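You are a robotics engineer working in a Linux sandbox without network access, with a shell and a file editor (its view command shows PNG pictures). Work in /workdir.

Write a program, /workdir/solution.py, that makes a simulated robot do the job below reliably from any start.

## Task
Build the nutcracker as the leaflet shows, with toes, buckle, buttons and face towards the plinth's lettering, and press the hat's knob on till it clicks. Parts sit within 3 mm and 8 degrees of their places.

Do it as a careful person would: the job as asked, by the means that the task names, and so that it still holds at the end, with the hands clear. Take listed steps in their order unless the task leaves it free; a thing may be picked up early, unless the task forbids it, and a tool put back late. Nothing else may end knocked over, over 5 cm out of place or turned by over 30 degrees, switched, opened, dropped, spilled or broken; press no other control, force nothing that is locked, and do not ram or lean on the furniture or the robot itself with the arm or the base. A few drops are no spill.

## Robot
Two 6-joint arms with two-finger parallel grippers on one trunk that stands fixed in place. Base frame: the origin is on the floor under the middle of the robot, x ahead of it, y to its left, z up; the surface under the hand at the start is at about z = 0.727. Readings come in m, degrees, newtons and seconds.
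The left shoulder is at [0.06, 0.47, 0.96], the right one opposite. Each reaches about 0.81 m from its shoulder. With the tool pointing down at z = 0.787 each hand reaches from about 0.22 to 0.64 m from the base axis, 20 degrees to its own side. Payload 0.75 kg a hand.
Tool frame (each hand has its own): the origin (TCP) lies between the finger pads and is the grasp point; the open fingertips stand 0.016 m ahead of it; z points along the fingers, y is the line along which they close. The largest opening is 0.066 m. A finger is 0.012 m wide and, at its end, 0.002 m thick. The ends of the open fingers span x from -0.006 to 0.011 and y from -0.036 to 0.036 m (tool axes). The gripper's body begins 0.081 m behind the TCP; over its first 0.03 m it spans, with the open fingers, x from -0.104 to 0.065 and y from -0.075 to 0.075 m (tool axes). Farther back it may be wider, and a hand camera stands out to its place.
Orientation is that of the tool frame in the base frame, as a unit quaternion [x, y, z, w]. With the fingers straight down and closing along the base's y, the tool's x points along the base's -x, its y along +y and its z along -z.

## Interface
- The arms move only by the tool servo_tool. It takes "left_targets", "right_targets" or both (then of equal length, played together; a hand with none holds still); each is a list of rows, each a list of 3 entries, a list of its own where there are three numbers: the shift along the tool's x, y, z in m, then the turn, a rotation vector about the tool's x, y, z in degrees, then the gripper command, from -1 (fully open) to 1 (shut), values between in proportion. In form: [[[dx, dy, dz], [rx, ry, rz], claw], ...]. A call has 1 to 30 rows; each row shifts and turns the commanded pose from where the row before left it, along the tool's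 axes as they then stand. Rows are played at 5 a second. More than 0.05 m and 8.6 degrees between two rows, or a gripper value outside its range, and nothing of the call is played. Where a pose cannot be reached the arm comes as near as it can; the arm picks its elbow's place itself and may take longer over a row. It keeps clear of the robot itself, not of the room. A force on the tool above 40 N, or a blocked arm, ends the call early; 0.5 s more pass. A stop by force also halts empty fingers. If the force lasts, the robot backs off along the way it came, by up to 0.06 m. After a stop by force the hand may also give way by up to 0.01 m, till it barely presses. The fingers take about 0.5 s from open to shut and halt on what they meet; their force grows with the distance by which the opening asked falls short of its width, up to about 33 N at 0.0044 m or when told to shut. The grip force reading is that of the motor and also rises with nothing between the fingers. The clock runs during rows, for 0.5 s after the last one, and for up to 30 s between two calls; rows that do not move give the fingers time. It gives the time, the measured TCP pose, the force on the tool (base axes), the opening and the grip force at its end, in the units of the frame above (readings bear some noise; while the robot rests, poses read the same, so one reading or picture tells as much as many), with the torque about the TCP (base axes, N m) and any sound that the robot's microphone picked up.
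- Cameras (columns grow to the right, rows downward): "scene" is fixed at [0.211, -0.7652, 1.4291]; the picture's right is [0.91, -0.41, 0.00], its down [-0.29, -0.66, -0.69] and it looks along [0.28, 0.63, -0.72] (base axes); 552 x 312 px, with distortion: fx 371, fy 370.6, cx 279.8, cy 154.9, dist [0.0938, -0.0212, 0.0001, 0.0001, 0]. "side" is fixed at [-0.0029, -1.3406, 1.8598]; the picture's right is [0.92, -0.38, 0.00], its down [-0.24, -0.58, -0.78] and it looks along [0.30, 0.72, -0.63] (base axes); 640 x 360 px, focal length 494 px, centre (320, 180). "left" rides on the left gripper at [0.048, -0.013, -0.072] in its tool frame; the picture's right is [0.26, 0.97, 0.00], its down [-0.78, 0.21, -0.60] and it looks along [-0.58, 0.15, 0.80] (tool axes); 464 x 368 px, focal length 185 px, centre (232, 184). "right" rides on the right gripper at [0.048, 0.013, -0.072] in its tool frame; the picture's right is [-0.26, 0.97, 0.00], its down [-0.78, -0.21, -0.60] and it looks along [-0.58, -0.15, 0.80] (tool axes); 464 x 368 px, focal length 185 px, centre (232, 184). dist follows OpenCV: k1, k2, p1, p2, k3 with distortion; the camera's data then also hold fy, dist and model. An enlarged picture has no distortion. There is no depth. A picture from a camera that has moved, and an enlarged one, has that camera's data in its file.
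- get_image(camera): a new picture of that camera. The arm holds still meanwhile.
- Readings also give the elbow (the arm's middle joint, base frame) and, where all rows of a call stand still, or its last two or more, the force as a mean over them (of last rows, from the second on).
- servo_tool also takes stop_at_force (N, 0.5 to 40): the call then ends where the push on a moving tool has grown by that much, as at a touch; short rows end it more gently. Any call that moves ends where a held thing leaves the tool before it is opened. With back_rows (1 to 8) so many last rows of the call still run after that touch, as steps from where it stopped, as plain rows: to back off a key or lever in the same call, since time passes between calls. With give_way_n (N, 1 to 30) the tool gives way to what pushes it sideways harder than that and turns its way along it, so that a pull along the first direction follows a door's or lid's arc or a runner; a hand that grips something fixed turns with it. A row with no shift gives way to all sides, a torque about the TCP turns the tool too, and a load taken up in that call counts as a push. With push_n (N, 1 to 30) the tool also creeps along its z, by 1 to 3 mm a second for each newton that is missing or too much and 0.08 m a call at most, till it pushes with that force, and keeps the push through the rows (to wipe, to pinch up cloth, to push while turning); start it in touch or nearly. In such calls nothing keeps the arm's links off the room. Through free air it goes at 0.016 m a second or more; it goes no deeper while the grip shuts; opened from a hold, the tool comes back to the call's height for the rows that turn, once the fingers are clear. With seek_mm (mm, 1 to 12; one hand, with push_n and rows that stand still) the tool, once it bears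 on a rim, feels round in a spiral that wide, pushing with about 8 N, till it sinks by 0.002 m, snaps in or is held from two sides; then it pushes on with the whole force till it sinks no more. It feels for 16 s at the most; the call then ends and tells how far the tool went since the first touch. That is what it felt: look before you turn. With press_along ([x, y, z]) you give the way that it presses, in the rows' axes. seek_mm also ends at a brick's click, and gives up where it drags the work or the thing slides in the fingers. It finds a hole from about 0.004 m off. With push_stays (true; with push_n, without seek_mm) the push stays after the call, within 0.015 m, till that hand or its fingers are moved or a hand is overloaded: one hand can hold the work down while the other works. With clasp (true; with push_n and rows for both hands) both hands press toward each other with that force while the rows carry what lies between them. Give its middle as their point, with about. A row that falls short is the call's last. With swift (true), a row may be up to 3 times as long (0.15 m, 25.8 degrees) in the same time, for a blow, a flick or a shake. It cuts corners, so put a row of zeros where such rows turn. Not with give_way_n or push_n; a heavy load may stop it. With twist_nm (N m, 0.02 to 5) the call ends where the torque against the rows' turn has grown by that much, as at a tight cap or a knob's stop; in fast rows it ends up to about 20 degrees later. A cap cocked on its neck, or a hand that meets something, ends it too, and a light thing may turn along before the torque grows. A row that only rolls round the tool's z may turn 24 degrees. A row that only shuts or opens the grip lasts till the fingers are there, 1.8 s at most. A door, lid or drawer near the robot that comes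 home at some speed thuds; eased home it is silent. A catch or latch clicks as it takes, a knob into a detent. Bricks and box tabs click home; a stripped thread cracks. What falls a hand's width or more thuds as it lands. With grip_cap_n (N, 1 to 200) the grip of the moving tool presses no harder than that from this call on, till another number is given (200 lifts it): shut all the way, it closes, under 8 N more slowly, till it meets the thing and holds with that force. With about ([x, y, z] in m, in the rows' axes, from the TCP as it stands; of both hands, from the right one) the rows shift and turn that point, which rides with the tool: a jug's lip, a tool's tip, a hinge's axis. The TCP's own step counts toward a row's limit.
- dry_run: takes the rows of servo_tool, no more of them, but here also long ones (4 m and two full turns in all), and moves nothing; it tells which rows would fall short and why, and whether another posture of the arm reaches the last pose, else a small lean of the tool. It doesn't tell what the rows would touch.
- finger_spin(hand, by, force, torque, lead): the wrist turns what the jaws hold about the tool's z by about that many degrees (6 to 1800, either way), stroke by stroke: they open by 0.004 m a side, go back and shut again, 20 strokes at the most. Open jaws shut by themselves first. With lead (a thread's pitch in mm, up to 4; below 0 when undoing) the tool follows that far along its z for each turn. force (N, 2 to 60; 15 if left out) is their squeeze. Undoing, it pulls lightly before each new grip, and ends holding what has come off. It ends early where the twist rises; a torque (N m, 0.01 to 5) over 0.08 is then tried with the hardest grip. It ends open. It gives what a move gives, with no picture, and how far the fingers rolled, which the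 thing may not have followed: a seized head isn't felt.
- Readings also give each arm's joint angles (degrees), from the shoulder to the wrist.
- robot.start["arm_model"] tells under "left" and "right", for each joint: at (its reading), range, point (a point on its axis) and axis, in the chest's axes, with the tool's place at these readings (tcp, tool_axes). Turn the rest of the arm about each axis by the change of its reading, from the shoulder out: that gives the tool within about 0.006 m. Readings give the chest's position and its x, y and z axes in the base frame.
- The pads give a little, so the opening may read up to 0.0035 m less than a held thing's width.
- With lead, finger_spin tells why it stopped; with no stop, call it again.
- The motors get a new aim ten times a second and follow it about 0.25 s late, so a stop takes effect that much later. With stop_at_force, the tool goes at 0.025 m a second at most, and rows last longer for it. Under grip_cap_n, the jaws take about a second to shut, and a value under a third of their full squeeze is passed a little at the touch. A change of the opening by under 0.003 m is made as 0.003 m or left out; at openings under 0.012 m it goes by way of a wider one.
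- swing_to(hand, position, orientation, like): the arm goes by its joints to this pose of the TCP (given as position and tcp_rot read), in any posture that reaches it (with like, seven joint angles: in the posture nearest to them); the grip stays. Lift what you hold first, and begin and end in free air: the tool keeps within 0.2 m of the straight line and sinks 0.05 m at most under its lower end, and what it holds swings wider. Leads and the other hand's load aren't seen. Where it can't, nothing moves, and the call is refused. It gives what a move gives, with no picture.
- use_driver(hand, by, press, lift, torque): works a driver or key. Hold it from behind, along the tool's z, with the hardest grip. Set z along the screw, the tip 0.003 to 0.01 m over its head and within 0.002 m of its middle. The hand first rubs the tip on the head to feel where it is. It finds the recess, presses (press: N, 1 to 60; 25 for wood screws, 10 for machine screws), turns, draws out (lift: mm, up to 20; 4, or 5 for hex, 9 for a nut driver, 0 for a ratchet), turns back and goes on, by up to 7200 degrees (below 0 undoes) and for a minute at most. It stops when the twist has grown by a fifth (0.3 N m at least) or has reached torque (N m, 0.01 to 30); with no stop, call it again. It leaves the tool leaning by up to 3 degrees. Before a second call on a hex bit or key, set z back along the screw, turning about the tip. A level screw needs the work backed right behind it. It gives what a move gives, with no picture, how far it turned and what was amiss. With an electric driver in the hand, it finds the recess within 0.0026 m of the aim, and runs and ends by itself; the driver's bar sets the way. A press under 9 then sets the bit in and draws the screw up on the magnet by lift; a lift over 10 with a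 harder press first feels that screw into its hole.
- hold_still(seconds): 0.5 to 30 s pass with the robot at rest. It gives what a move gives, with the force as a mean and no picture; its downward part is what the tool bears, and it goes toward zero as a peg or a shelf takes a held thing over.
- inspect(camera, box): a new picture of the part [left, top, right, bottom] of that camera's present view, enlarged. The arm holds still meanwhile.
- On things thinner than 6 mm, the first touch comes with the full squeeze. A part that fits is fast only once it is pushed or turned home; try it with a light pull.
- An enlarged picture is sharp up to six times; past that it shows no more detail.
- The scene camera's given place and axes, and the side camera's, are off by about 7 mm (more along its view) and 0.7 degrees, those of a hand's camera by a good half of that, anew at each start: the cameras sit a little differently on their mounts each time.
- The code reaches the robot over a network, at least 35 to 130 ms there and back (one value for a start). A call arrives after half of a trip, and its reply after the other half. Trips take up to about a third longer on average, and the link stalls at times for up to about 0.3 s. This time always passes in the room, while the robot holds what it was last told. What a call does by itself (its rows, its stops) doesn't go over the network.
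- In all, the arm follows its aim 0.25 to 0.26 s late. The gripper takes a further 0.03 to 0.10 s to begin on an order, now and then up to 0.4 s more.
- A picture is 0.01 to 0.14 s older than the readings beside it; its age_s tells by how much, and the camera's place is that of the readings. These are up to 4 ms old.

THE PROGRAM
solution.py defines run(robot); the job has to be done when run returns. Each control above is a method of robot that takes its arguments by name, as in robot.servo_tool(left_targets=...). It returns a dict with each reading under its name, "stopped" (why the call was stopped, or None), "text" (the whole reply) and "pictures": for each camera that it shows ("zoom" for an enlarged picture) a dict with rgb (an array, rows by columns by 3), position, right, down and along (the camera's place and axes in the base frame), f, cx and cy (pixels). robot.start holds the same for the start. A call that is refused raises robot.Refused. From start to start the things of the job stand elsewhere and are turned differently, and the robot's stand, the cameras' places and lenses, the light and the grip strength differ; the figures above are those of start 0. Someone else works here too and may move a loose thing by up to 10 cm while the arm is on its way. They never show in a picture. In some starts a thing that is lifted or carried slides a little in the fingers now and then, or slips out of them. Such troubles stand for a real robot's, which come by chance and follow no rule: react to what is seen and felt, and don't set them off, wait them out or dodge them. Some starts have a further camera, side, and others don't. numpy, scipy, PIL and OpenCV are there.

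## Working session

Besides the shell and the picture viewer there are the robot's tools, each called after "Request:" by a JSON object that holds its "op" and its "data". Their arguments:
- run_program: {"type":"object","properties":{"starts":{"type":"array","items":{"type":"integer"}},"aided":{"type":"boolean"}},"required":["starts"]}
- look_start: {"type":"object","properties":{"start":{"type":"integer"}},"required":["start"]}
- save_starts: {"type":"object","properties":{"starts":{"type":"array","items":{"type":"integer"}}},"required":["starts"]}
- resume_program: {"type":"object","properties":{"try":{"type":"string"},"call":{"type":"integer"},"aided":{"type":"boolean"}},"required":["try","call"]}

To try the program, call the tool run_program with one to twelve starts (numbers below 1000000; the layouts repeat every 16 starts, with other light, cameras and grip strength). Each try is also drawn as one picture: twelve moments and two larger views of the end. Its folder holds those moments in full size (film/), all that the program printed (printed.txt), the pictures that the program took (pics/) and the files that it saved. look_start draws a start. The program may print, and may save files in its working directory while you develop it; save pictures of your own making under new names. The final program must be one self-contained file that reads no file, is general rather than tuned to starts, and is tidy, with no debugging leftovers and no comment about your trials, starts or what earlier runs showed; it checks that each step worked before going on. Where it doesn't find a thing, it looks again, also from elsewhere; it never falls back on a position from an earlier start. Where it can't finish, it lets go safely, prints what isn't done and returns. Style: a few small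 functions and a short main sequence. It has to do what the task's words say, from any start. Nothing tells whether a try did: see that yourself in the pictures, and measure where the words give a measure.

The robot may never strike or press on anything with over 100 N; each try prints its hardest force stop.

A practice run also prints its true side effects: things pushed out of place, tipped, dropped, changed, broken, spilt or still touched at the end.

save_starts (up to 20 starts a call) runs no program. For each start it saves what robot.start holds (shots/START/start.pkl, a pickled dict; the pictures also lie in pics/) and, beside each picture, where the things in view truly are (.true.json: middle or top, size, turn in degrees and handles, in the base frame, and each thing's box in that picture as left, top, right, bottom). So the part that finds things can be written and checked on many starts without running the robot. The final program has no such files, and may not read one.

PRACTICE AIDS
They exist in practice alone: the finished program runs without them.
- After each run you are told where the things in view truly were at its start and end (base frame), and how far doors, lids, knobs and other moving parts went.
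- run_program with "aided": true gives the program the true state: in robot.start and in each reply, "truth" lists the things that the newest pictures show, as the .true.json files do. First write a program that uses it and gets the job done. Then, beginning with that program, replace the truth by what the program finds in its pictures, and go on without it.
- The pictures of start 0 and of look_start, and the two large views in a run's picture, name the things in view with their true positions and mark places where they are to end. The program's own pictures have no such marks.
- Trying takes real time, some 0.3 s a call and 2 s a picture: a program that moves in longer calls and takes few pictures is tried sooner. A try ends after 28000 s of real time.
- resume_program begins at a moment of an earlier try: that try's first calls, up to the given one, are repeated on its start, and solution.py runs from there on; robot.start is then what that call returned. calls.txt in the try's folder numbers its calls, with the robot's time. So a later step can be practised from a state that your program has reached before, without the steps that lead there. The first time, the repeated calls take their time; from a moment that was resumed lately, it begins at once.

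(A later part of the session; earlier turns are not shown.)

View /workdir/tmp/a.png

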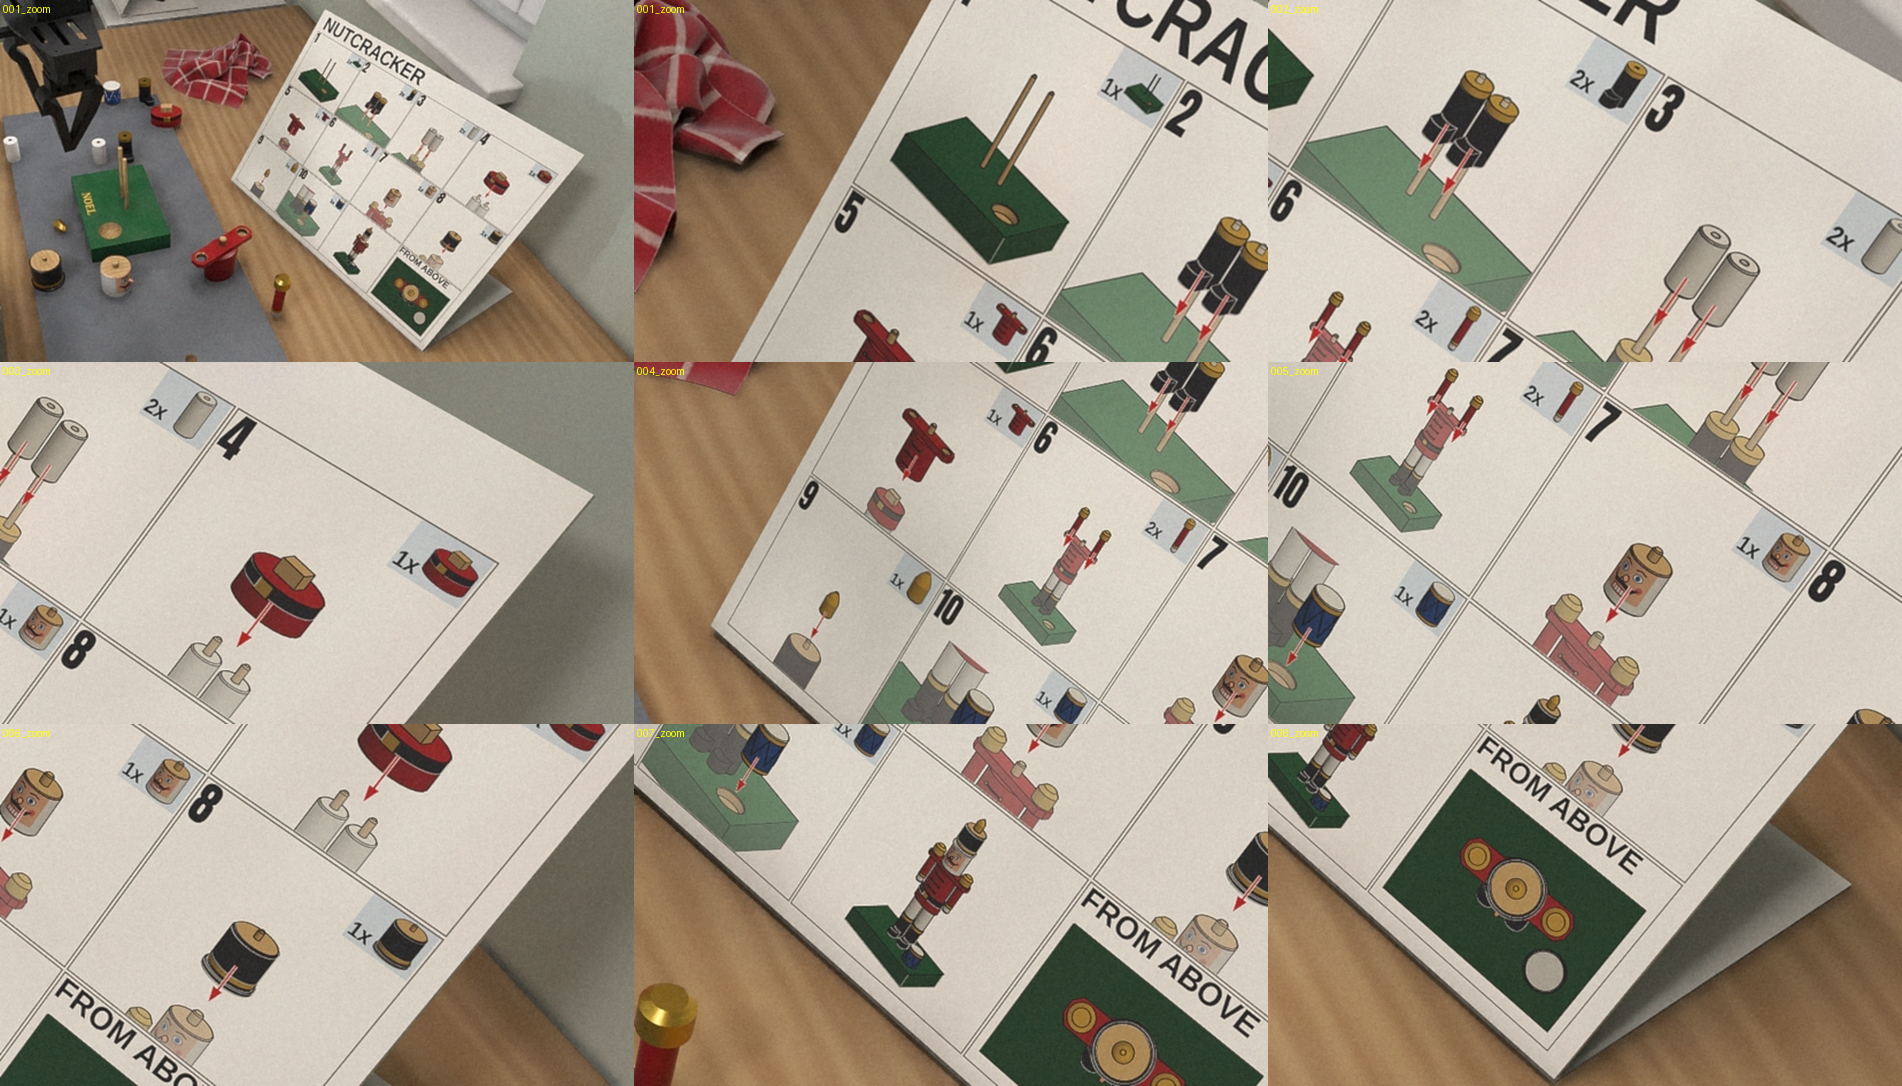

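View /workdir/tmp/b.png

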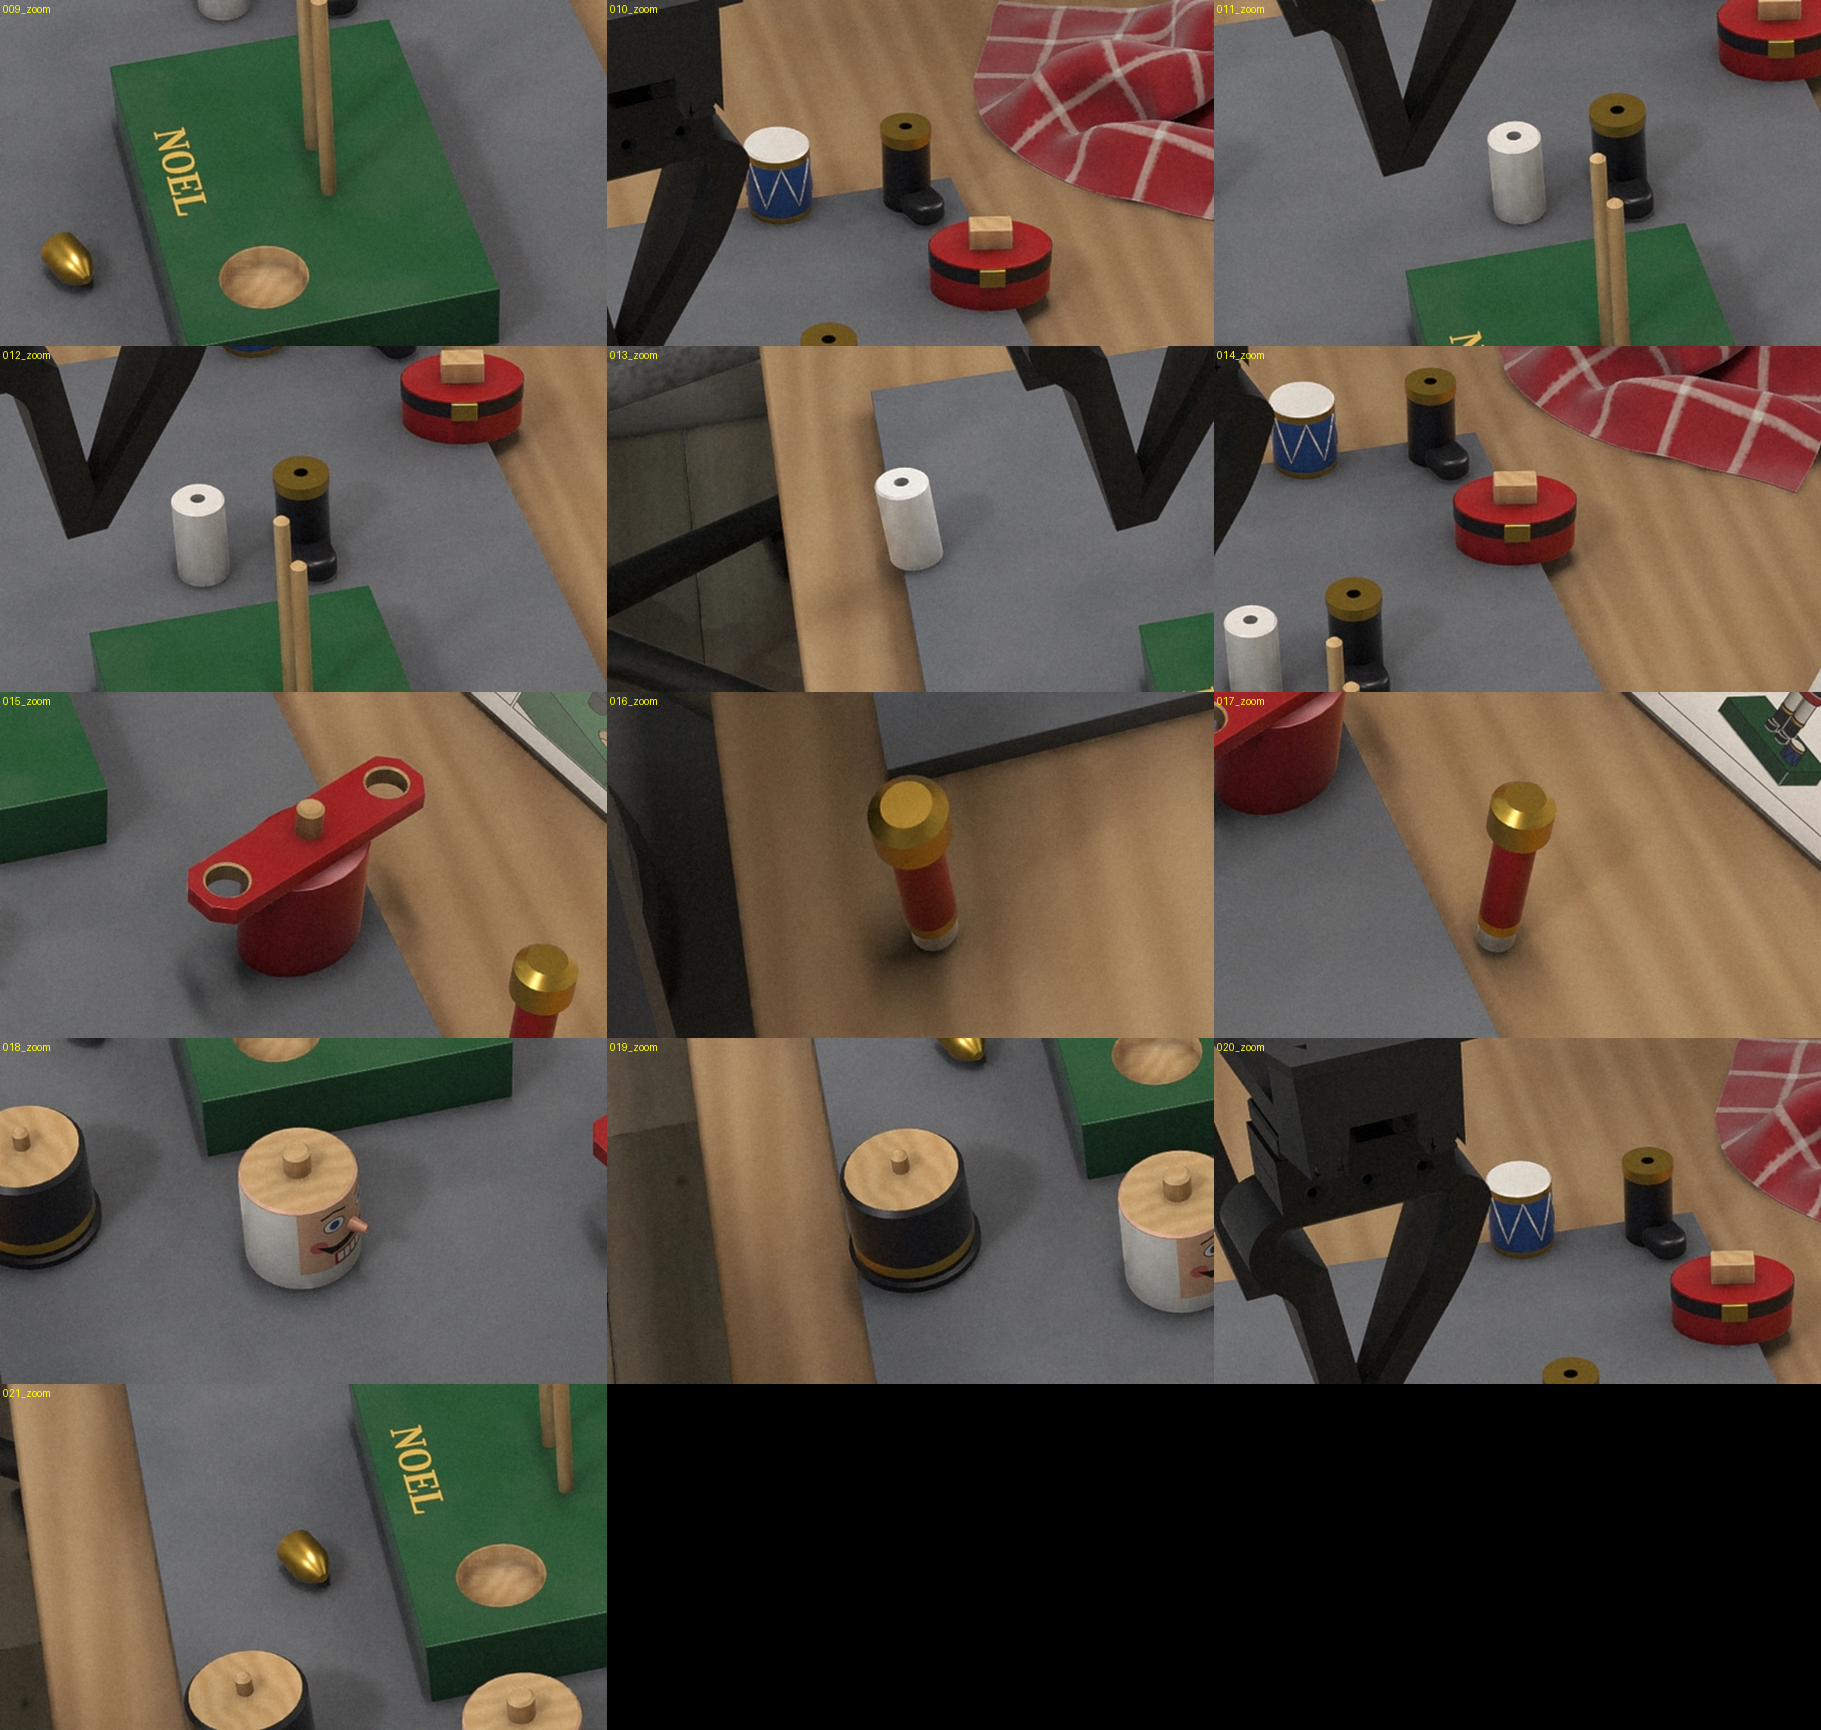

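View /workdir/tmp/c.png

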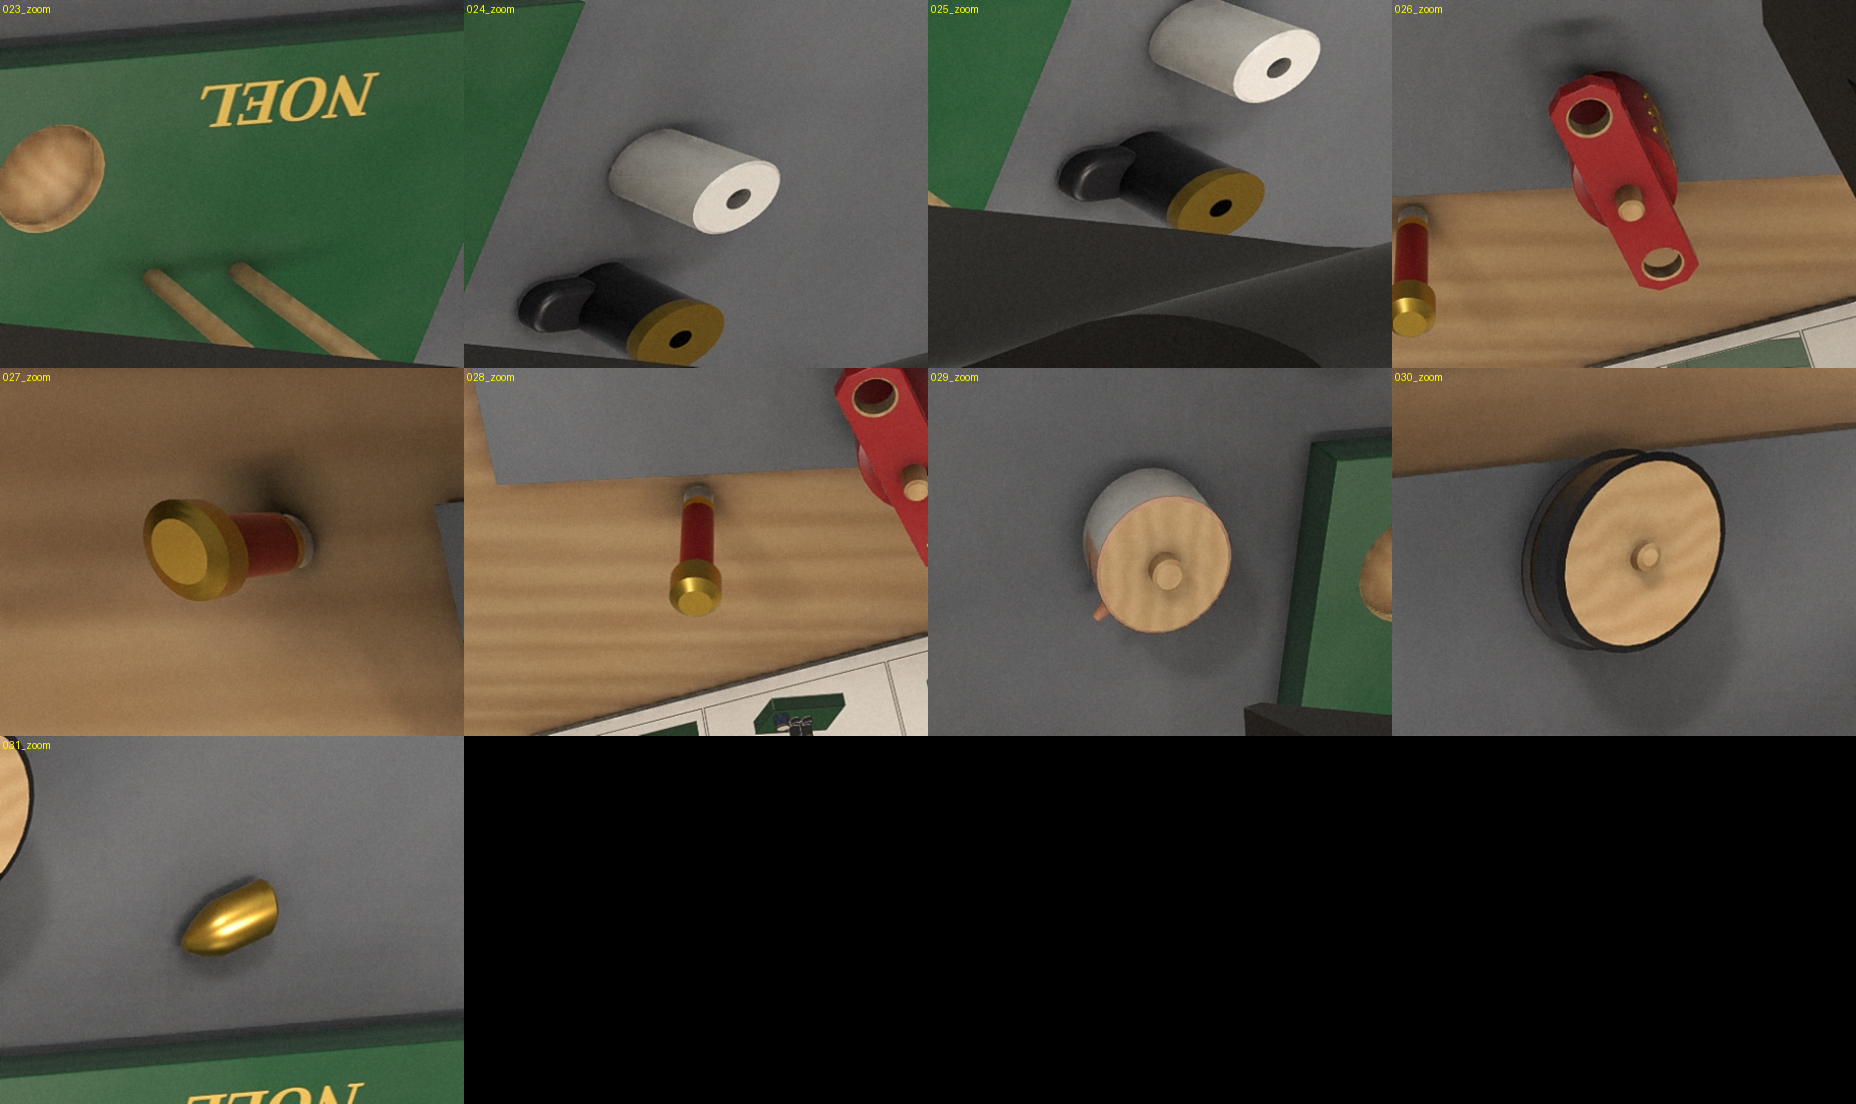

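```bash
cd /workdir; which gcc cc g++ clang; pip list 2>/dev/null | head -40; free -g; cat > kin.py <<'E'
import numpy as np
from scipy.spatial.transform import Rotation as Rot
def rot(v): return Rot.from_rotvec(v).as_matrix()
def pose(R=np.eye(3),p=(0,0,0)):
    T=np.eye(4);T[:3,:3]=R;T[:3,3]=p;return T
def inv(T): return pose(T[:3,:3].T,-T[:3,:3].T@T[:3,3])
def Rx(a): return rot([a,0,0])
def Ry(a): return rot([0,a,0])
def Rz(a): return rot([0,0,a])
def fk(side,q):
    s=1 if side=='left' else -1
    T=pose(Rz(-s*q[0])@Ry(q[1]),[0.06,0.47*s,0.96])@pose(Ry(q[2]-np.pi/2),[0.05955,0,0.3])@pose(Rx(-s*q[3])@Ry(q[4])@Rx(-s*q[5]),[0.3,0,0])@pose(Ry(np.pi/2),[0.1997,0,0])
    return T
def rd(r,side): return pose(Rot.from_quat(r[side+'_tcp_rot']).as_matrix(),r[side+'_position'])
def jq(r,side): return np.radians(np.array(r[side+'_joint angles'])[[0,1,3,4,5,6]])
def rows(A,B,claw=-1,step=0.03,ang=6):
    w=Rot.from_matrix(A[:3,:3].T@B[:3,:3]).as_rotvec(); d=B[:3,3]-A[:3,3]
    n=int(max(1,np.ceil(np.linalg.norm(d)/step),np.ceil(np.degrees(np.linalg.norm(w))/ang)))
    return [[((A[:3,:3]@rot(w*i/n)).T@d/n).tolist(),np.degrees(w/n).tolist(),claw] for i in range(n)]
def diff(A,B): return np.r_[(B[:3,3]-A[:3,3])*1000,np.degrees(Rot.from_matrix(B[:3,:3]@A[:3,:3].T).as_rotvec())]
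np.set_printoptions(precision=2,suppress=True,linewidth=200)
E
cat > solution.py <<'E'
import sys,time; sys.path.insert(0,'/workdir')
from kin import *
def run(robot):
    s='right'
    C=rd(robot.start,s)
    def go(B,tag='',extra=0,**k):
        nonlocal C
        t=time.time()
        r=robot.servo_tool(right_targets=rows(C,B)+[[[0,0,0],[0,0,0],-1]]*extra,**k); C=B
        M=rd(r,s)
        print(tag,r['time'],'%.1fs'%(time.time()-t),'pos',M[:3,3]*1000,'err',diff(C,M),'fk',diff(fk(s,jq(r,s)),M)[:3],np.degrees(jq(r,s)),r[s+'_wrist_force'],r['stopped'],list(r['pictures']))
    B=pose(Rz(0.6)@Ry(np.pi-0.4),[0.48,-0.15,0.92])
    go(B,'big')
    for i in range(3): go(C,'zero')
    for ax in (2,0,1):
        for sg,n in ((-1,8),(1,8)):
            for i in range(n):
                B=C.copy();B[ax,3]+=sg*0.001
                go(B,'%d%+d'%(ax,sg))
    B=C.copy();B[2,3]+=0.03; go(B,'up')
    go(C,'zero',10)
    B=C.copy();B[2,3]-=0.03; go(B,'dn')
    go(C,'zero',10)
E
```

```text
               total        used        free      shared  buff/cache   available
Mem:               3           0           3           0           0           3
Swap:              0           0           0which: no gcc in (/usr/local/sbin:/usr/local/bin:/usr/sbin:/usr/bin:/sbin:/bin)
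which: no cc in (/usr/local/sbin:/usr/local/bin:/usr/sbin:/usr/bin:/sbin:/bin)
which: no g++ in (/usr/local/sbin:/usr/local/bin:/usr/sbin:/usr/bin:/sbin:/bin)
which: no clang in (/usr/local/sbin:/usr/local/bin:/usr/sbin:/usr/bin:/sbin:/bin)
```

Request:
{"op": "run_program", "data": {"starts": [0], "aided": true}}

```text
start 0: the program ran to its end; ended at 49 s after 56 calls; force stops 0; side effects: none; picture: runs/005_start0/film.png
truly, at the start (base frame, m): green plinth middle [0.448, -0.062, 0.801], turned -98.0 degrees; black boot middle [0.615, 0.224, 0.76], turned 9.0 degrees; white leg middle [0.469, 0.086, 0.759], turned -98.0 degrees; black boot middle [0.515, 0.076, 0.76], turned -3.0 degrees; white leg middle [0.333, 0.151, 0.759], turned -113.0 degrees; belted coat skirt middle [0.622, 0.148, 0.756], turned -21.0 degrees; red chest middle [0.542, -0.226, 0.772], turned -164.0 degrees; red arm middle [0.252, -0.418, 0.766], turned -154.0 degrees; red arm middle [0.582, -0.322, 0.766], turned 20.0 degrees; painted head middle [0.396, -0.197, 0.765], turned 39.0 degrees; tall black hat middle [0.308, -0.144, 0.763], turned 136.0 degrees; blue drum middle [0.554, 0.251, 0.757], turned -44.0 degrees; gold hat knob middle [0.355, -0.054, 0.747], turned -75.0 degrees; grey project board middle [0.448, -0.062, 0.733], turned -98.0 degrees
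truly, at the end (base frame, m): green plinth middle [0.448, -0.062, 0.801], turned -98.0 degrees; black boot middle [0.615, 0.224, 0.76], turned 9.0 degrees; white leg middle [0.469, 0.086, 0.759], turned -98.0 degrees; black boot middle [0.515, 0.076, 0.76], turned -3.0 degrees; white leg middle [0.333, 0.151, 0.759], turned -113.0 degrees; belted coat skirt middle [0.622, 0.148, 0.756], turned -21.0 degrees; red chest middle [0.542, -0.226, 0.772], turned -164.0 degrees; red arm middle [0.252, -0.418, 0.766], turned -154.0 degrees; red arm middle [0.582, -0.322, 0.766], turned 20.0 degrees; painted head middle [0.396, -0.197, 0.765], turned 39.0 degrees; tall black hat middle [0.308, -0.144, 0.763], turned 136.0 degrees; blue drum middle [0.554, 0.251, 0.757], turned -44.0 degrees; gold hat knob middle [0.355, -0.054, 0.747], turned -75.0 degrees; grey project board middle [0.448, -0.062, 0.733], turned -98.0 degrees; nutcracker leaflet middle [0.788, -0.233, 0.859], turned -81.0 degrees
-1.7 45.6  4. ] [2.3, 1.5, 0.1] None []
1-1 34.0 0.4s pos [ 479.6 -155.1  914.4] err [-0.4   0.9  -5.6  -0.39  0.58  0.02] fk [0.11 0.34 0.03] [37.3 22.9 89.4 -1.6 45.6  3.8] [4.0, 3.7, 0.2] None []
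1-1 34.8 0.4s pos [ 480.4 -156.2  914.2] err [ 0.4   0.8  -5.8  -0.39  0.58  0.02] fk [-0.03  0.51 -0.16] [37.1 22.9 89.4 -1.5 45.6  3.6] [4.4, 3.1, -0.2] None []
1-1 35.5 0.4s pos [ 479.8 -156.7  913.2] err [-0.2   1.3  -6.8  -0.43  0.71 -0.01] fk [-0.22  0.33 -0.55] [37.1 22.9 89.5 -1.5 45.6  3.5] [4.9, 4.4, -1.3] None []
1+1 36.3 0.4s pos [ 479.9 -156.6  913.2] err [-0.1   0.4  -6.8  -0.43  0.71 -0.01] fk [-0.37  0.23 -0.68] [37.1 22.9 89.5 -1.5 45.5  3.5] [4.5, 3.6, 0.0] None []
1+1 37.1 0.4s pos [ 479.9 -156.6  913.2] err [-0.1  -0.6  -6.8  -0.43  0.71 -0.01] fk [-0.37  0.23 -0.68] [37.1 22.9 89.5 -1.5 45.5  3.5] [3.6, 2.9, -1.1] None []
1+1 37.8 0.4s pos [ 479.9 -156.6  913.2] err [-0.1  -1.6  -6.8  -0.43  0.71 -0.01] fk [-0.37  0.23 -0.68] [37.1 22.9 89.5 -1.5 45.5  3.5] [1.0, 0.9, -0.6] None []
1+1 38.6 0.5s pos [ 479.4 -155.6  913.4] err [-0.6  -1.6  -6.6  -0.43  0.71 -0.01] fk [ 0.23 -0.24 -0.48] [37.3 22.9 89.5 -1.5 45.5  3.8] [0.0, 0.9, -1.1] None []
1+1 39.4 0.4s pos [ 478.2 -154.5  913.4] err [-1.8  -1.5  -6.6  -0.41  0.71 -0.12] fk [-0.42  0.13 -0.48] [37.4 22.9 89.5 -1.5 45.5  3.9] [-1.7, -1.9, -1.6] None []
1+1 40.1 0.4s pos [ 479.  -154.1  914.3] err [-1.   -2.1  -5.7  -0.27  0.64 -0.1 ] fk [-0.2   0.1  -0.68] [37.4 22.9 89.3 -1.5 45.6  4. ] [-3.1, -2.5, -1.0] None []
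1+1 40.9 0.4s pos [ 478.8 -152.7  915.2] err [-1.2  -1.7  -4.8  -0.23  0.51 -0.07] fk [ 0.14 -0.08 -0.4 ] [37.6 22.9 89.2 -1.6 45.6  4.1] [-2.7, -2.1, -1.5] None []
1+1 41.7 0.4s pos [ 478.6 -152.4  915.5] err [-1.4  -2.4  -4.5  -0.23  0.51 -0.07] fk [ 0.33 -0.63 -0.59] [37.7 22.9 89.1 -1.6 45.7  4.3] [-2.5, -2.3, -0.8] None []
up 42.7 0.5s pos [ 478.2 -152.8  935. ] err [ -1.8   -2.8  -15.    -0.97   1.39  -0.17] fk [ 0.31 -0.    0.39] [37.7 22.1 86.3 -1.7 50.5  4.3] [1.2, -0.4, -2.9] None []
zero 45.4 1.3s pos [ 477.9 -152.7  935.3] err [ -2.1   -2.7  -14.7   -0.93   1.28  -0.17] fk [-0.15 -0.02 -0.73] [37.7 22.  86.2 -1.7 50.6  4.3] [1.2, 1.4, -2.8] None []
dn 46.4 0.6s pos [ 481.2 -149.5  924.4] err [ 1.2   0.5   4.4   0.37 -0.27 -0.03] fk [-0.18 -0.11 -0.57] [37.7 22.5 88.2 -1.6 46.   4.3] [-0.3, 0.5, 2.2] None []
zero 49.2 1.2s pos [ 481.3 -149.5  924.2] err [ 1.3   0.5   4.2   0.37 -0.27 -0.03] fk [ 0.07 -0.   -0.28] [37.7 22.5 88.3 -1.6 45.9  4.3] [0.2, 0.9, 2.0] None []
```

```bash
cd /workdir; cat $(ls -d runs/*/ | tail -1)printed.txt | sed 's/  */ /g'
```

```text
big 2.4 1.2s pos [ 476.8 -151.7 918.3] err [-3.2 -1.7 -1.7 -0.32 0.51 -0.24] fk [ 0. -0.12 -0.03] [37.9 22.6 89.1 -1.9 46.1 4.7] [-4.3, -4.0, -0.1] None []
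zero 3.1 0.4s pos [ 478. -150.7 918.3] err [-2. -0.7 -1.7 -0.22 0.4 0.03] fk [ 0.2 0.09 -0.48] [37.9 22.7 88.9 -1.9 46. 4.6] [-3.8, -3.7, 0.5] None []
zero 3.9 0.4s pos [ 478. -150.7 918.3] err [-2. -0.7 -1.7 -0.22 0.4 0.03] fk [ 0.2 0.09 -0.48] [37.9 22.7 88.9 -1.9 46. 4.6] [-5.2, -3.1, 0.4] None []
zero 4.7 0.4s pos [ 478. -150.7 918.3] err [-2. -0.7 -1.7 -0.22 0.4 0.03] fk [ 0.2 0.09 -0.48] [37.9 22.7 88.9 -1.9 46. 4.6] [-3.9, -2.4, -0.2] None []
2-1 5.5 0.4s pos [ 478. -150.7 918.3] err [-2. -0.7 -0.7 -0.22 0.4 0.03] fk [0.25 0.13 0.43] [37.9 22.8 88.9 -1.9 46. 4.6] [-5.2, -3.8, 0.0] None []
2-1 6.2 0.6s pos [ 478.5 -150.3 918.3] err [-1.5 -0.3 0.3 -0.15 0.18 0.01] fk [ 0.01 -0.08 0.03] [37.9 22.8 88.9 -1.9 45.7 4.6] [-1.8, -2.0, 1.2] None []
2-1 7.0 0.4s pos [ 478.5 -149.8 917.9] err [-1.5 0.2 0.9 -0.15 0.18 0.01] fk [-0.24 0.21 -0.5 ] [37.9 22.8 88.9 -1.9 45.6 4.6] [-2.5, -2.6, 0.9] None []
2-1 7.8 0.4s pos [ 479.5 -149.6 918.1] err [-0.5 0.4 2.1 0.03 -0.02 0.05] fk [ 0.26 0.01 -0.57] [37.9 22.8 88.9 -1.9 45.4 4.5] [-1.5, -1.0, 2.0] None []
2-1 8.5 0.4s pos [ 479.6 -149.6 918.2] err [-0.4 0.4 3.2 0.03 -0.02 0.05] fk [ 0.36 0.01 -0.47] [37.9 22.8 88.9 -1.9 45.4 4.5] [-0.9, -0.8, 1.4] None []
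2-1 9.3 0.4s pos [ 479.9 -149.3 918.4] err [-0.1 0.7 4.4 0.06 -0.13 0.05] fk [ 0.16 -0.1 -0.54] [37.9 22.8 88.9 -1.9 45.2 4.5] [-0.4, -0.1, 0.2] None []
2-1 10.1 0.4s pos [ 480.2 -149.3 917.6] err [ 0.2 0.7 4.6 0.06 -0.13 0.05] fk [ 0.27 -0.26 -0.56] [37.9 22.9 88.9 -1.9 45.1 4.5] [-0.9, -0.1, 2.4] None []
2-1 10.8 0.4s pos [ 480.7 -149.3 916.6] err [ 0.7 0.7 4.6 0.24 -0.31 0.06] fk [-0.06 0.23 -0.42] [37.8 23. 89. -1.9 44.8 4.5] [0.9, 1.2, 1.4] None []
2+1 11.6 0.5s pos [ 480.7 -149.3 916.6] err [ 0.7 0.7 3.6 0.24 -0.31 0.06] fk [0.1 0.34 0.06] [37.8 23. 89.1 -1.9 44.7 4.5] [0.8, 0.1, 1.9] None []
2+1 12.4 0.4s pos [ 480.7 -149.3 916.6] err [ 0.7 0.7 2.6 0.24 -0.31 0.06] fk [0.34 0.54 0.2 ] [37.8 23. 89.1 -1.9 44.8 4.5] [0.7, 0.3, 0.8] None []
2+1 13.2 0.4s pos [ 480.5 -149.5 916.5] err [ 0.5 0.5 1.5 0.1 -0.24 0.04] fk [0.14 0.34 0.1 ] [37.8 23. 89.1 -1.9 44.8 4.5] [0.0, 0.1, 0.5] None []
2+1 13.9 0.4s pos [ 480.4 -149.6 916.5] err [ 0.4 0.4 0.5 0.1 -0.24 0.04] fk [0.29 0.45 0.24] [37.8 23. 89.1 -1.9 44.9 4.5] [-0.3, -0.1, 0.4] None []
2+1 14.7 0.4s pos [ 479.4 -150.2 916.1] err [-0.6 -0.2 -0.9 -0.11 0.05 0.04] fk [0.04 0.46 0.24] [37.8 23. 89.1 -1.9 45.2 4.5] [-1.8, -1.3, -0.5] None []
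2+1 15.5 0.4s pos [ 478.9 -150.7 915.8] err [-1.1 -0.7 -2.2 -0.18 0.29 0.02] fk [0.04 0.36 0.21] [37.8 23. 89.1 -1.9 45.4 4.5] [-2.3, -1.2, -1.8] None []
2+1 16.2 0.4s pos [ 478.7 -150.6 915.6] err [-1.3 -0.6 -3.4 -0.22 0.4 0.03] fk [0.09 0.67 0.14] [37.8 23. 89.1 -1.9 45.5 4.5] [-0.6, -1.6, -0.7] None []
2+1 17.0 0.5s pos [ 478.4 -150.9 915.5] err [-1.6 -0.9 -4.5 -0.22 0.4 0.03] fk [0.04 0.57 0.18] [37.8 23. 89.1 -1.9 45.6 4.5] [-0.9, -1.5, -0.8] None []
0-1 17.8 0.4s pos [ 478.4 -150.9 915.5] err [-0.6 -0.9 -4.5 -0.22 0.4 0.03] fk [0.04 0.57 0.18] [37.8 23. 89.1 -1.9 45.6 4.5] [1.6, -0.5, 0.4] None []
0-1 18.5 0.4s pos [ 478.4 -150.9 915.5] err [ 0.4 -0.9 -4.5 -0.22 0.4 0.03] fk [0.04 0.57 0.18] [37.8 23. 89.1 -1.9 45.6 4.5] [0.1, 2.0, -1.3] None []
0-1 19.3 0.4s pos [ 478.4 -150.9 915.5] err [ 1.4 -0.9 -4.5 -0.22 0.4 0.03] fk [0.04 0.57 0.18] [37.8 23. 89.1 -1.9 45.6 4.5] [1.8, 2.1, -0.7] None []
0-1 20.1 0.4s pos [ 477.3 -150.4 914.8] err [ 1.3 -0.4 -5.2 -0.34 0.5 -0.13] fk [ 0.05 -0.39 -0.52] [38. 23. 89.1 -1.9 45.6 4.7] [3.7, 3.1, -0.2] None []
0-1 20.9 0.4s pos [ 475.9 -150.8 912.9] err [ 0.9 -0.8 -7.1 -0.51 0.68 -0.14] fk [0.29 0.5 0.04] [38. 23. 89.5 -1.9 45.6 4.8] [5.9, 2.8, 0.5] None []
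0-1 21.6 0.4s pos [ 475.7 -150.6 912.7] err [ 1.7 -0.6 -7.3 -0.41 0.71 -0.12] fk [ 0.4 -0.23 -0.29] [38.1 23. 89.5 -1.9 45.5 4.8] [3.9, 2.5, 0.4] None []
0-1 22.4 0.5s pos [ 473.5 -150.7 911.1] err [ 0.5 -0.7 -8.9 -0.62 1.02 -0.15] fk [-0.16 0.11 -0.06] [38.2 23. 89.8 -2. 45.5 5.1] [5.1, 3.6, -0.6] None []
0-1 23.2 0.4s pos [ 471.8 -150.5 909.7] err [ -0.2 -0.5 -10.3 -0.62 1.02 -0.15] fk [ 0.18 -0.41 -0.67] [38.4 22.9 90.1 -2. 45.4 5.3] [5.6, 3.7, -0.8] None []
0+1 24.0 0.4s pos [ 471.7 -150.5 909.7] err [ -1.3 -0.5 -10.3 -0.62 1.02 -0.15] fk [ 0.5 -0.08 -0.06] [38.4 22.9 90.2 -2. 45.4 5.3] [1.9, 2.1, -0.2] None []
0+1 24.8 0.4s pos [ 471.7 -150.5 909.7] err [ -2.3 -0.5 -10.3 -0.62 1.02 -0.15] fk [ 0.5 -0.08 -0.06] [38.4 22.9 90.2 -2. 45.4 5.3] [2.1, 1.1, -1.4] None []
0+1 25.5 0.4s pos [ 471.8 -150.5 909.9] err [ -3.2 -0.5 -10.1 -0.64 1. -0.01] fk [ 0.18 -0.41 -0.47] [38.4 22.9 90.1 -2. 45.4 5.2] [-0.4, -0.7, -2.1] None []
0+1 26.3 0.4s pos [ 471.8 -150.5 909.9] err [ -4.2 -0.5 -10.1 -0.64 1. -0.01] fk [ 0.18 -0.41 -0.47] [38.4 22.9 90.1 -2. 45.4 5.2] [-1.1, -0.5, -1.7] None []
0+1 27.1 0.4s pos [ 474. -150.8 911.6] err [-3. -0.8 -8.4 -0.6 0.89 -0.02] fk [ 0.28 -0.04 -0.47] [38.2 22.9 89.8 -2. 45.5 5. ] [-3.0, -0.8, -2.6] None []
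0+1 27.8 0.5s pos [ 474.6 -150.6 912.6] err [-3.4 -0.6 -7.4 -0.57 0.78 -0.02] fk [ 0.05 -0.49 -0.7 ] [38.2 22.9 89.6 -2. 45.5 4.9] [-1.7, -1.5, -3.1] None []
0+1 28.6 0.4s pos [ 476.5 -150.9 914.2] err [-2.5 -0.9 -5.8 -0.39 0.58 0.02] fk [-0.15 -0.1 -0.82] [38. 22.9 89.3 -2. 45.6 4.7] [-2.2, -1.6, -2.4] None []
0+1 29.4 0.4s pos [ 476.8 -151.5 914.5] err [-3.2 -1.5 -5.5 -0.39 0.58 0.02] fk [-0.25 -0.17 -0.51] [37.9 22.9 89.3 -1.9 45.6 4.5] [-2.0, -1.6, -0.8] None []
1-1 30.1 0.4s pos [ 477.3 -152.1 914.4] err [-2.7 -1.1 -5.6 -0.39 0.58 0.02] fk [-0.3 -0.04 -0.61] [37.8 22.9 89.3 -1.9 45.6 4.4] [-2.7, -2.5, -1.6] None []
1-1 30.9 0.4s pos [ 477.7 -152.6 914.4] err [-2.3 -0.6 -5.6 -0.39 0.58 0.02] fk [-0.3 -0.01 -0.6 ] [37.7 22.9 89.3 -1.8 45.6 4.3] [-2.3, -2.8, -0.9] None []
1-1 31.7 0.4s pos [ 478.7 -153.6 914.4] err [-1.3 -0.6 -5.6 -0.39 0.58 0.02] fk [ 0.3 -0.47 -0.59] [37.6 22.9 89.3 -1.7 45.6 4.1] [-0.9, 0.2, -0.6] None []
1-1 32.5 0.4s pos [ 478.8 -153.7 914.4] err [-1.2 0.3 -5.6 -0.39 0.58 0.02] fk [ 0.4 -0.57 -0.59] [37.6 22.9 89.3 -1.7 45.6 4.1] [0.7, 0.2, -1.2] None []
1-1 33.2 0.5s pos [ 478.9 -154.1 914.4] err [-1.1 0.9 -5.6 -0.39 0.58 0.02] fk [-0.06 -0.24 -0.59] [37.5 22.9 89.3 -1.7 45.6 4. ] [2.3, 1.5, 0.1] None []
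1-1 34.0 0.4s pos [ 479.6 -155.1 914.4] err [-0.4 0.9 -5.6 -0.39 0.58 0.02] fk [0.11 0.34 0.03] [37.3 22.9 89.4 -1.6 45.6 3.8] [4.0, 3.7, 0.2] None []
1-1 34.8 0.4s pos [ 480.4 -156.2 914.2] err [ 0.4 0.8 -5.8 -0.39 0.58 0.02] fk [-0.03 0.51 -0.16] [37.1 22.9 89.4 -1.5 45.6 3.6] [4.4, 3.1, -0.2] None []
1-1 35.5 0.4s pos [ 479.8 -156.7 913.2] err [-0.2 1.3 -6.8 -0.43 0.71 -0.01] fk [-0.22 0.33 -0.55] [37.1 22.9 89.5 -1.5 45.6 3.5] [4.9, 4.4, -1.3] None []
1+1 36.3 0.4s pos [ 479.9 -156.6 913.2] err [-0.1 0.4 -6.8 -0.43 0.71 -0.01] fk [-0.37 0.23 -0.68] [37.1 22.9 89.5 -1.5 45.5 3.5] [4.5, 3.6, 0.0] None []
1+1 37.1 0.4s pos [ 479.9 -156.6 913.2] err [-0.1 -0.6 -6.8 -0.43 0.71 -0.01] fk [-0.37 0.23 -0.68] [37.1 22.9 89.5 -1.5 45.5 3.5] [3.6, 2.9, -1.1] None []
1+1 37.8 0.4s pos [ 479.9 -156.6 913.2] err [-0.1 -1.6 -6.8 -0.43 0.71 -0.01] fk [-0.37 0.23 -0.68] [37.1 22.9 89.5 -1.5 45.5 3.5] [1.0, 0.9, -0.6] None []
1+1 38.6 0.5s pos [ 479.4 -155.6 913.4] err [-0.6 -1.6 -6.6 -0.43 0.71 -0.01] fk [ 0.23 -0.24 -0.48] [37.3 22.9 89.5 -1.5 45.5 3.8] [0.0, 0.9, -1.1] None []
1+1 39.4 0.4s pos [ 478.2 -154.5 913.4] err [-1.8 -1.5 -6.6 -0.41 0.71 -0.12] fk [-0.42 0.13 -0.48] [37.4 22.9 89.5 -1.5 45.5 3.9] [-1.7, -1.9, -1.6] None []
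1+1 40.1 0.4s pos [ 479. -154.1 914.3] err [-1. -2.1 -5.7 -0.27 0.64 -0.1 ] fk [-0.2 0.1 -0.68] [37.4 22.9 89.3 -1.5 45.6 4. ] [-3.1, -2.5, -1.0] None []
1+1 40.9 0.4s pos [ 478.8 -152.7 915.2] err [-1.2 -1.7 -4.8 -0.23 0.51 -0.07] fk [ 0.14 -0.08 -0.4 ] [37.6 22.9 89.2 -1.6 45.6 4.1] [-2.7, -2.1, -1.5] None []
1+1 41.7 0.4s pos [ 478.6 -152.4 915.5] err [-1.4 -2.4 -4.5 -0.23 0.51 -0.07] fk [ 0.33 -0.63 -0.59] [37.7 22.9 89.1 -1.6 45.7 4.3] [-2.5, -2.3, -0.8] None []
up 42.7 0.5s pos [ 478.2 -152.8 935. ] err [ -1.8 -2.8 -15. -0.97 1.39 -0.17] fk [ 0.31 -0. 0.39] [37.7 22.1 86.3 -1.7 50.5 4.3] [1.2, -0.4, -2.9] None []
zero 45.4 1.3s pos [ 477.9 -152.7 935.3] err [ -2.1 -2.7 -14.7 -0.93 1.28 -0.17] fk [-0.15 -0.02 -0.73] [37.7 22. 86.2 -1.7 50.6 4.3] [1.2, 1.4, -2.8] None []
dn 46.4 0.6s pos [ 481.2 -149.5 924.4] err [ 1.2 0.5 4.4 0.37 -0.27 -0.03] fk [-0.18 -0.11 -0.57] [37.7 22.5 88.2 -1.6 46. 4.3] [-0.3, 0.5, 2.2] None []
zero 49.2 1.2s pos [ 481.3 -149.5 924.2] err [ 1.3 0.5 4.2 0.37 -0.27 -0.03] fk [ 0.07 -0. -0.28] [37.7 22.5 88.3 -1.6 45.9 4.3] [0.2, 0.9, 2.0] None []
```

```bash
cd /workdir; cat >> kin.py <<'E'
def ik(side,T,near=None):
    s=1 if side=='left' else -1
    W=T[:3,3]-0.1997*T[:3,2]-[0.06,0.47*s,0.96]
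    a=np.arctan2(W[1],W[0]); r=np.hypot(W[0],W[1]); d=np.hypot(r,W[2]); L=np.hypot(0.05955,0.3); o=np.arctan2(0.05955,0.3)
    c=(L*L+d*d-0.09)/(2*L*d)
    if abs(c)>1: return None
    q2=np.arctan2(r,W[2])-np.arccos(c)-o
    q3=np.pi-np.arccos((L*L+0.09-d*d)/(0.6*L))+o
    M=(Rz(a)@Ry(q2+q3-np.pi/2)).T@T[:3,:3]@Ry(-np.pi/2)
    b=np.arccos(np.clip(M[0,0],-1,1)); u=np.arctan2(M[1,0],-M[2,0]); v=np.arctan2(M[0,1],M[0,2])
    return np.array([-s*a,q2,q3,-s*u,b,-s*v])
def campose(p):
    U,_,V=np.linalg.svd(np.c_[p['right'],p['down'],p['along']])
    return pose(U@V,p['position'])
E
python3 - <<'E'
import pickle
from kin import *
np.set_printoptions(precision=4)
for i in range(4):
    d=pickle.load(open(f'shots/{i}/start.pkl','rb'))
    for s in ('left','right'):
        m=d['arm_model'][s]
        T=pose(np.array(m['tool_axes']).T,np.array(m['tcp'])+[0,0,0.96])
        X=inv(T)@campose(d['pictures'][s])
        q=np.radians(np.array(m['at'])[[0,1,3,4,5,6]])
        print(i,s,X[:3,3],Rot.from_matrix(X[:3,:3]).as_euler('ZXZ',degrees=True),diff(fk(s,q),T), np.degrees(ik(s,T)-q).round(2))
E
cat > solution.py <<'E'
import sys,time,pickle; sys.path.insert(0,'/workdir')
from kin import *
def run(robot):
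    s='right'
    m=robot.start['arm_model'][s]
    qc=np.radians(np.array(m['at'])[[0,1,3,4,5,6]])
    C=fk(s,qc); X=inv(C)@campose(robot.start['pictures'][s])
    log=[]
    def go(q,tag='',extra=0,**k):
        nonlocal C,qc
        B=fk(s,q); qc=q.copy()
        r=robot.servo_tool(right_targets=rows(C,B)+[[[0,0,0],[0,0,0],-1]]*extra,**k); C=B
        p=robot.get_image(camera=s)['pictures'][s]
        M=campose(p)@inv(X)
        log.append((tag,qc,ik(s,M),jq(r,s),rd(r,s),M,r[s+'_wrist_force'],r[s+'_torque']))
    go(np.radians([38,22,89,-20,46,5]),'big',2)
    for sg in (1,-1):
        go(qc+sg*np.radians(3),'pre',2)
        for i in range(20): go(qc+sg*np.radians(0.02),'fine')
        for i in range(10): go(qc+sg*np.radians(0.1),'mid')
        for i in range(4): go(qc+sg*np.radians(0.5),'half')
        for i in range(3): go(qc+sg*np.radians(2),'two')
    pickle.dump(log,open('log.pkl','wb'))
E
```

```text
0 left [ 0.0491 -0.0125 -0.0727] [-104.7897   36.6022  179.973 ] [ 0.119   0.0458  0.0282 -0.0049 -0.0447  0.0479] [ 0.   -0.02  0.03 -0.04 -0.03  0.04]
0 right [ 0.0486  0.0136 -0.0717] [-75.1108  36.6166 179.9565] [ 0.0692 -0.0552 -0.051  -0.0054 -0.0476 -0.048 ] [ 0.01 -0.02  0.03 -0.03 -0.04  0.05]
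1 left [ 0.0488 -0.0125 -0.0728] [-104.8666   36.7224 -179.9433] [ 0.0306 -0.0627  0.0235 -0.0062 -0.0539  0.0472] [ 0.01 -0.02  0.03 -0.02 -0.05  0.07]
1 right [ 0.0486  0.0134 -0.0716] [ -75.2314   36.6702 -179.9232] [ 0.0714  0.0228 -0.1444 -0.0024 -0.039  -0.0495] [ 0.01 -0.    0.03 -0.03 -0.05  0.06]
2 left [ 0.049  -0.0126 -0.0727] [-104.7817   36.588   179.99  ] [ 0.0715 -0.0032 -0.0407  0.0002 -0.0417  0.0397] [ 0.01 -0.01  0.02 -0.03 -0.04  0.05]
2 right [ 0.0485  0.0132 -0.0719] [-75.1111  36.6006 179.9813] [ 0.0501 -0.0041 -0.0169 -0.0032 -0.0443 -0.0429] [ 0.01 -0.01  0.02 -0.04 -0.03  0.06]
3 left [ 0.049  -0.0125 -0.073 ] [-104.7619   36.6039  179.9471] [ 0.1002 -0.0128  0.0011 -0.004  -0.0486  0.0392] [ 0.   -0.01  0.03 -0.03 -0.04  0.04]
3 right [ 0.0488  0.0132 -0.0717] [-75.0797  36.6335 179.9191] [ 0.1145  0.0432 -0.1013  0.0017 -0.0404 -0.043 ] [ 0.01  0.    0.02 -0.02 -0.05  0.05]
```

Request:
{"op": "run_program", "data": {"starts": [0], "aided": true}}

```text
start 0: the program ran to its end; ended at 69 s after 154 calls; force stops 0; side effects: none; picture: runs/006_start0/film.png
truly, at the start (base frame, m): green plinth middle [0.448, -0.062, 0.801], turned -98.0 degrees; black boot middle [0.615, 0.224, 0.76], turned 9.0 degrees; white leg middle [0.469, 0.086, 0.759], turned -98.0 degrees; black boot middle [0.515, 0.076, 0.76], turned -3.0 degrees; white leg middle [0.333, 0.151, 0.759], turned -113.0 degrees; belted coat skirt middle [0.622, 0.148, 0.756], turned -21.0 degrees; red chest middle [0.542, -0.226, 0.772], turned -164.0 degrees; red arm middle [0.252, -0.418, 0.766], turned -154.0 degrees; red arm middle [0.582, -0.322, 0.766], turned 20.0 degrees; painted head middle [0.396, -0.197, 0.765], turned 39.0 degrees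; tall black hat middle [0.308, -0.144, 0.763], turned 136.0 degrees; blue drum middle [0.554, 0.251, 0.757], turned -44.0 degrees; gold hat knob middle [0.355, -0.054, 0.747], turned -75.0 degrees; grey project board middle [0.448, -0.062, 0.733], turned -98.0 degrees
truly, at the end (base frame, m): green plinth middle [0.448, -0.062, 0.801], turned -98.0 degrees; black boot middle [0.615, 0.224, 0.76], turned 9.0 degrees; white leg middle [0.469, 0.086, 0.759], turned -98.0 degrees; black boot middle [0.515, 0.076, 0.76], turned -3.0 degrees; white leg middle [0.333, 0.151, 0.759], turned -113.0 degrees; belted coat skirt middle [0.622, 0.148, 0.756], turned -21.0 degrees; red chest middle [0.542, -0.226, 0.772], turned -164.0 degrees; red arm middle [0.252, -0.418, 0.766], turned -154.0 degrees; red arm middle [0.582, -0.322, 0.766], turned 20.0 degrees; painted head middle [0.398, -0.196, 0.765], turned 42.0 degrees; tall black hat middle [0.301, -0.143, 0.763], turned 132.0 degrees; blue drum middle [0.554, 0.251, 0.757], turned -44.0 degrees; gold hat knob middle [0.357, -0.054, 0.747], turned 13.0 degrees; grey project board middle [0.448, -0.062, 0.733], turned -98.0 degrees; nutcracker leaflet middle [0.788, -0.233, 0.859], turned -81.0 degrees
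```

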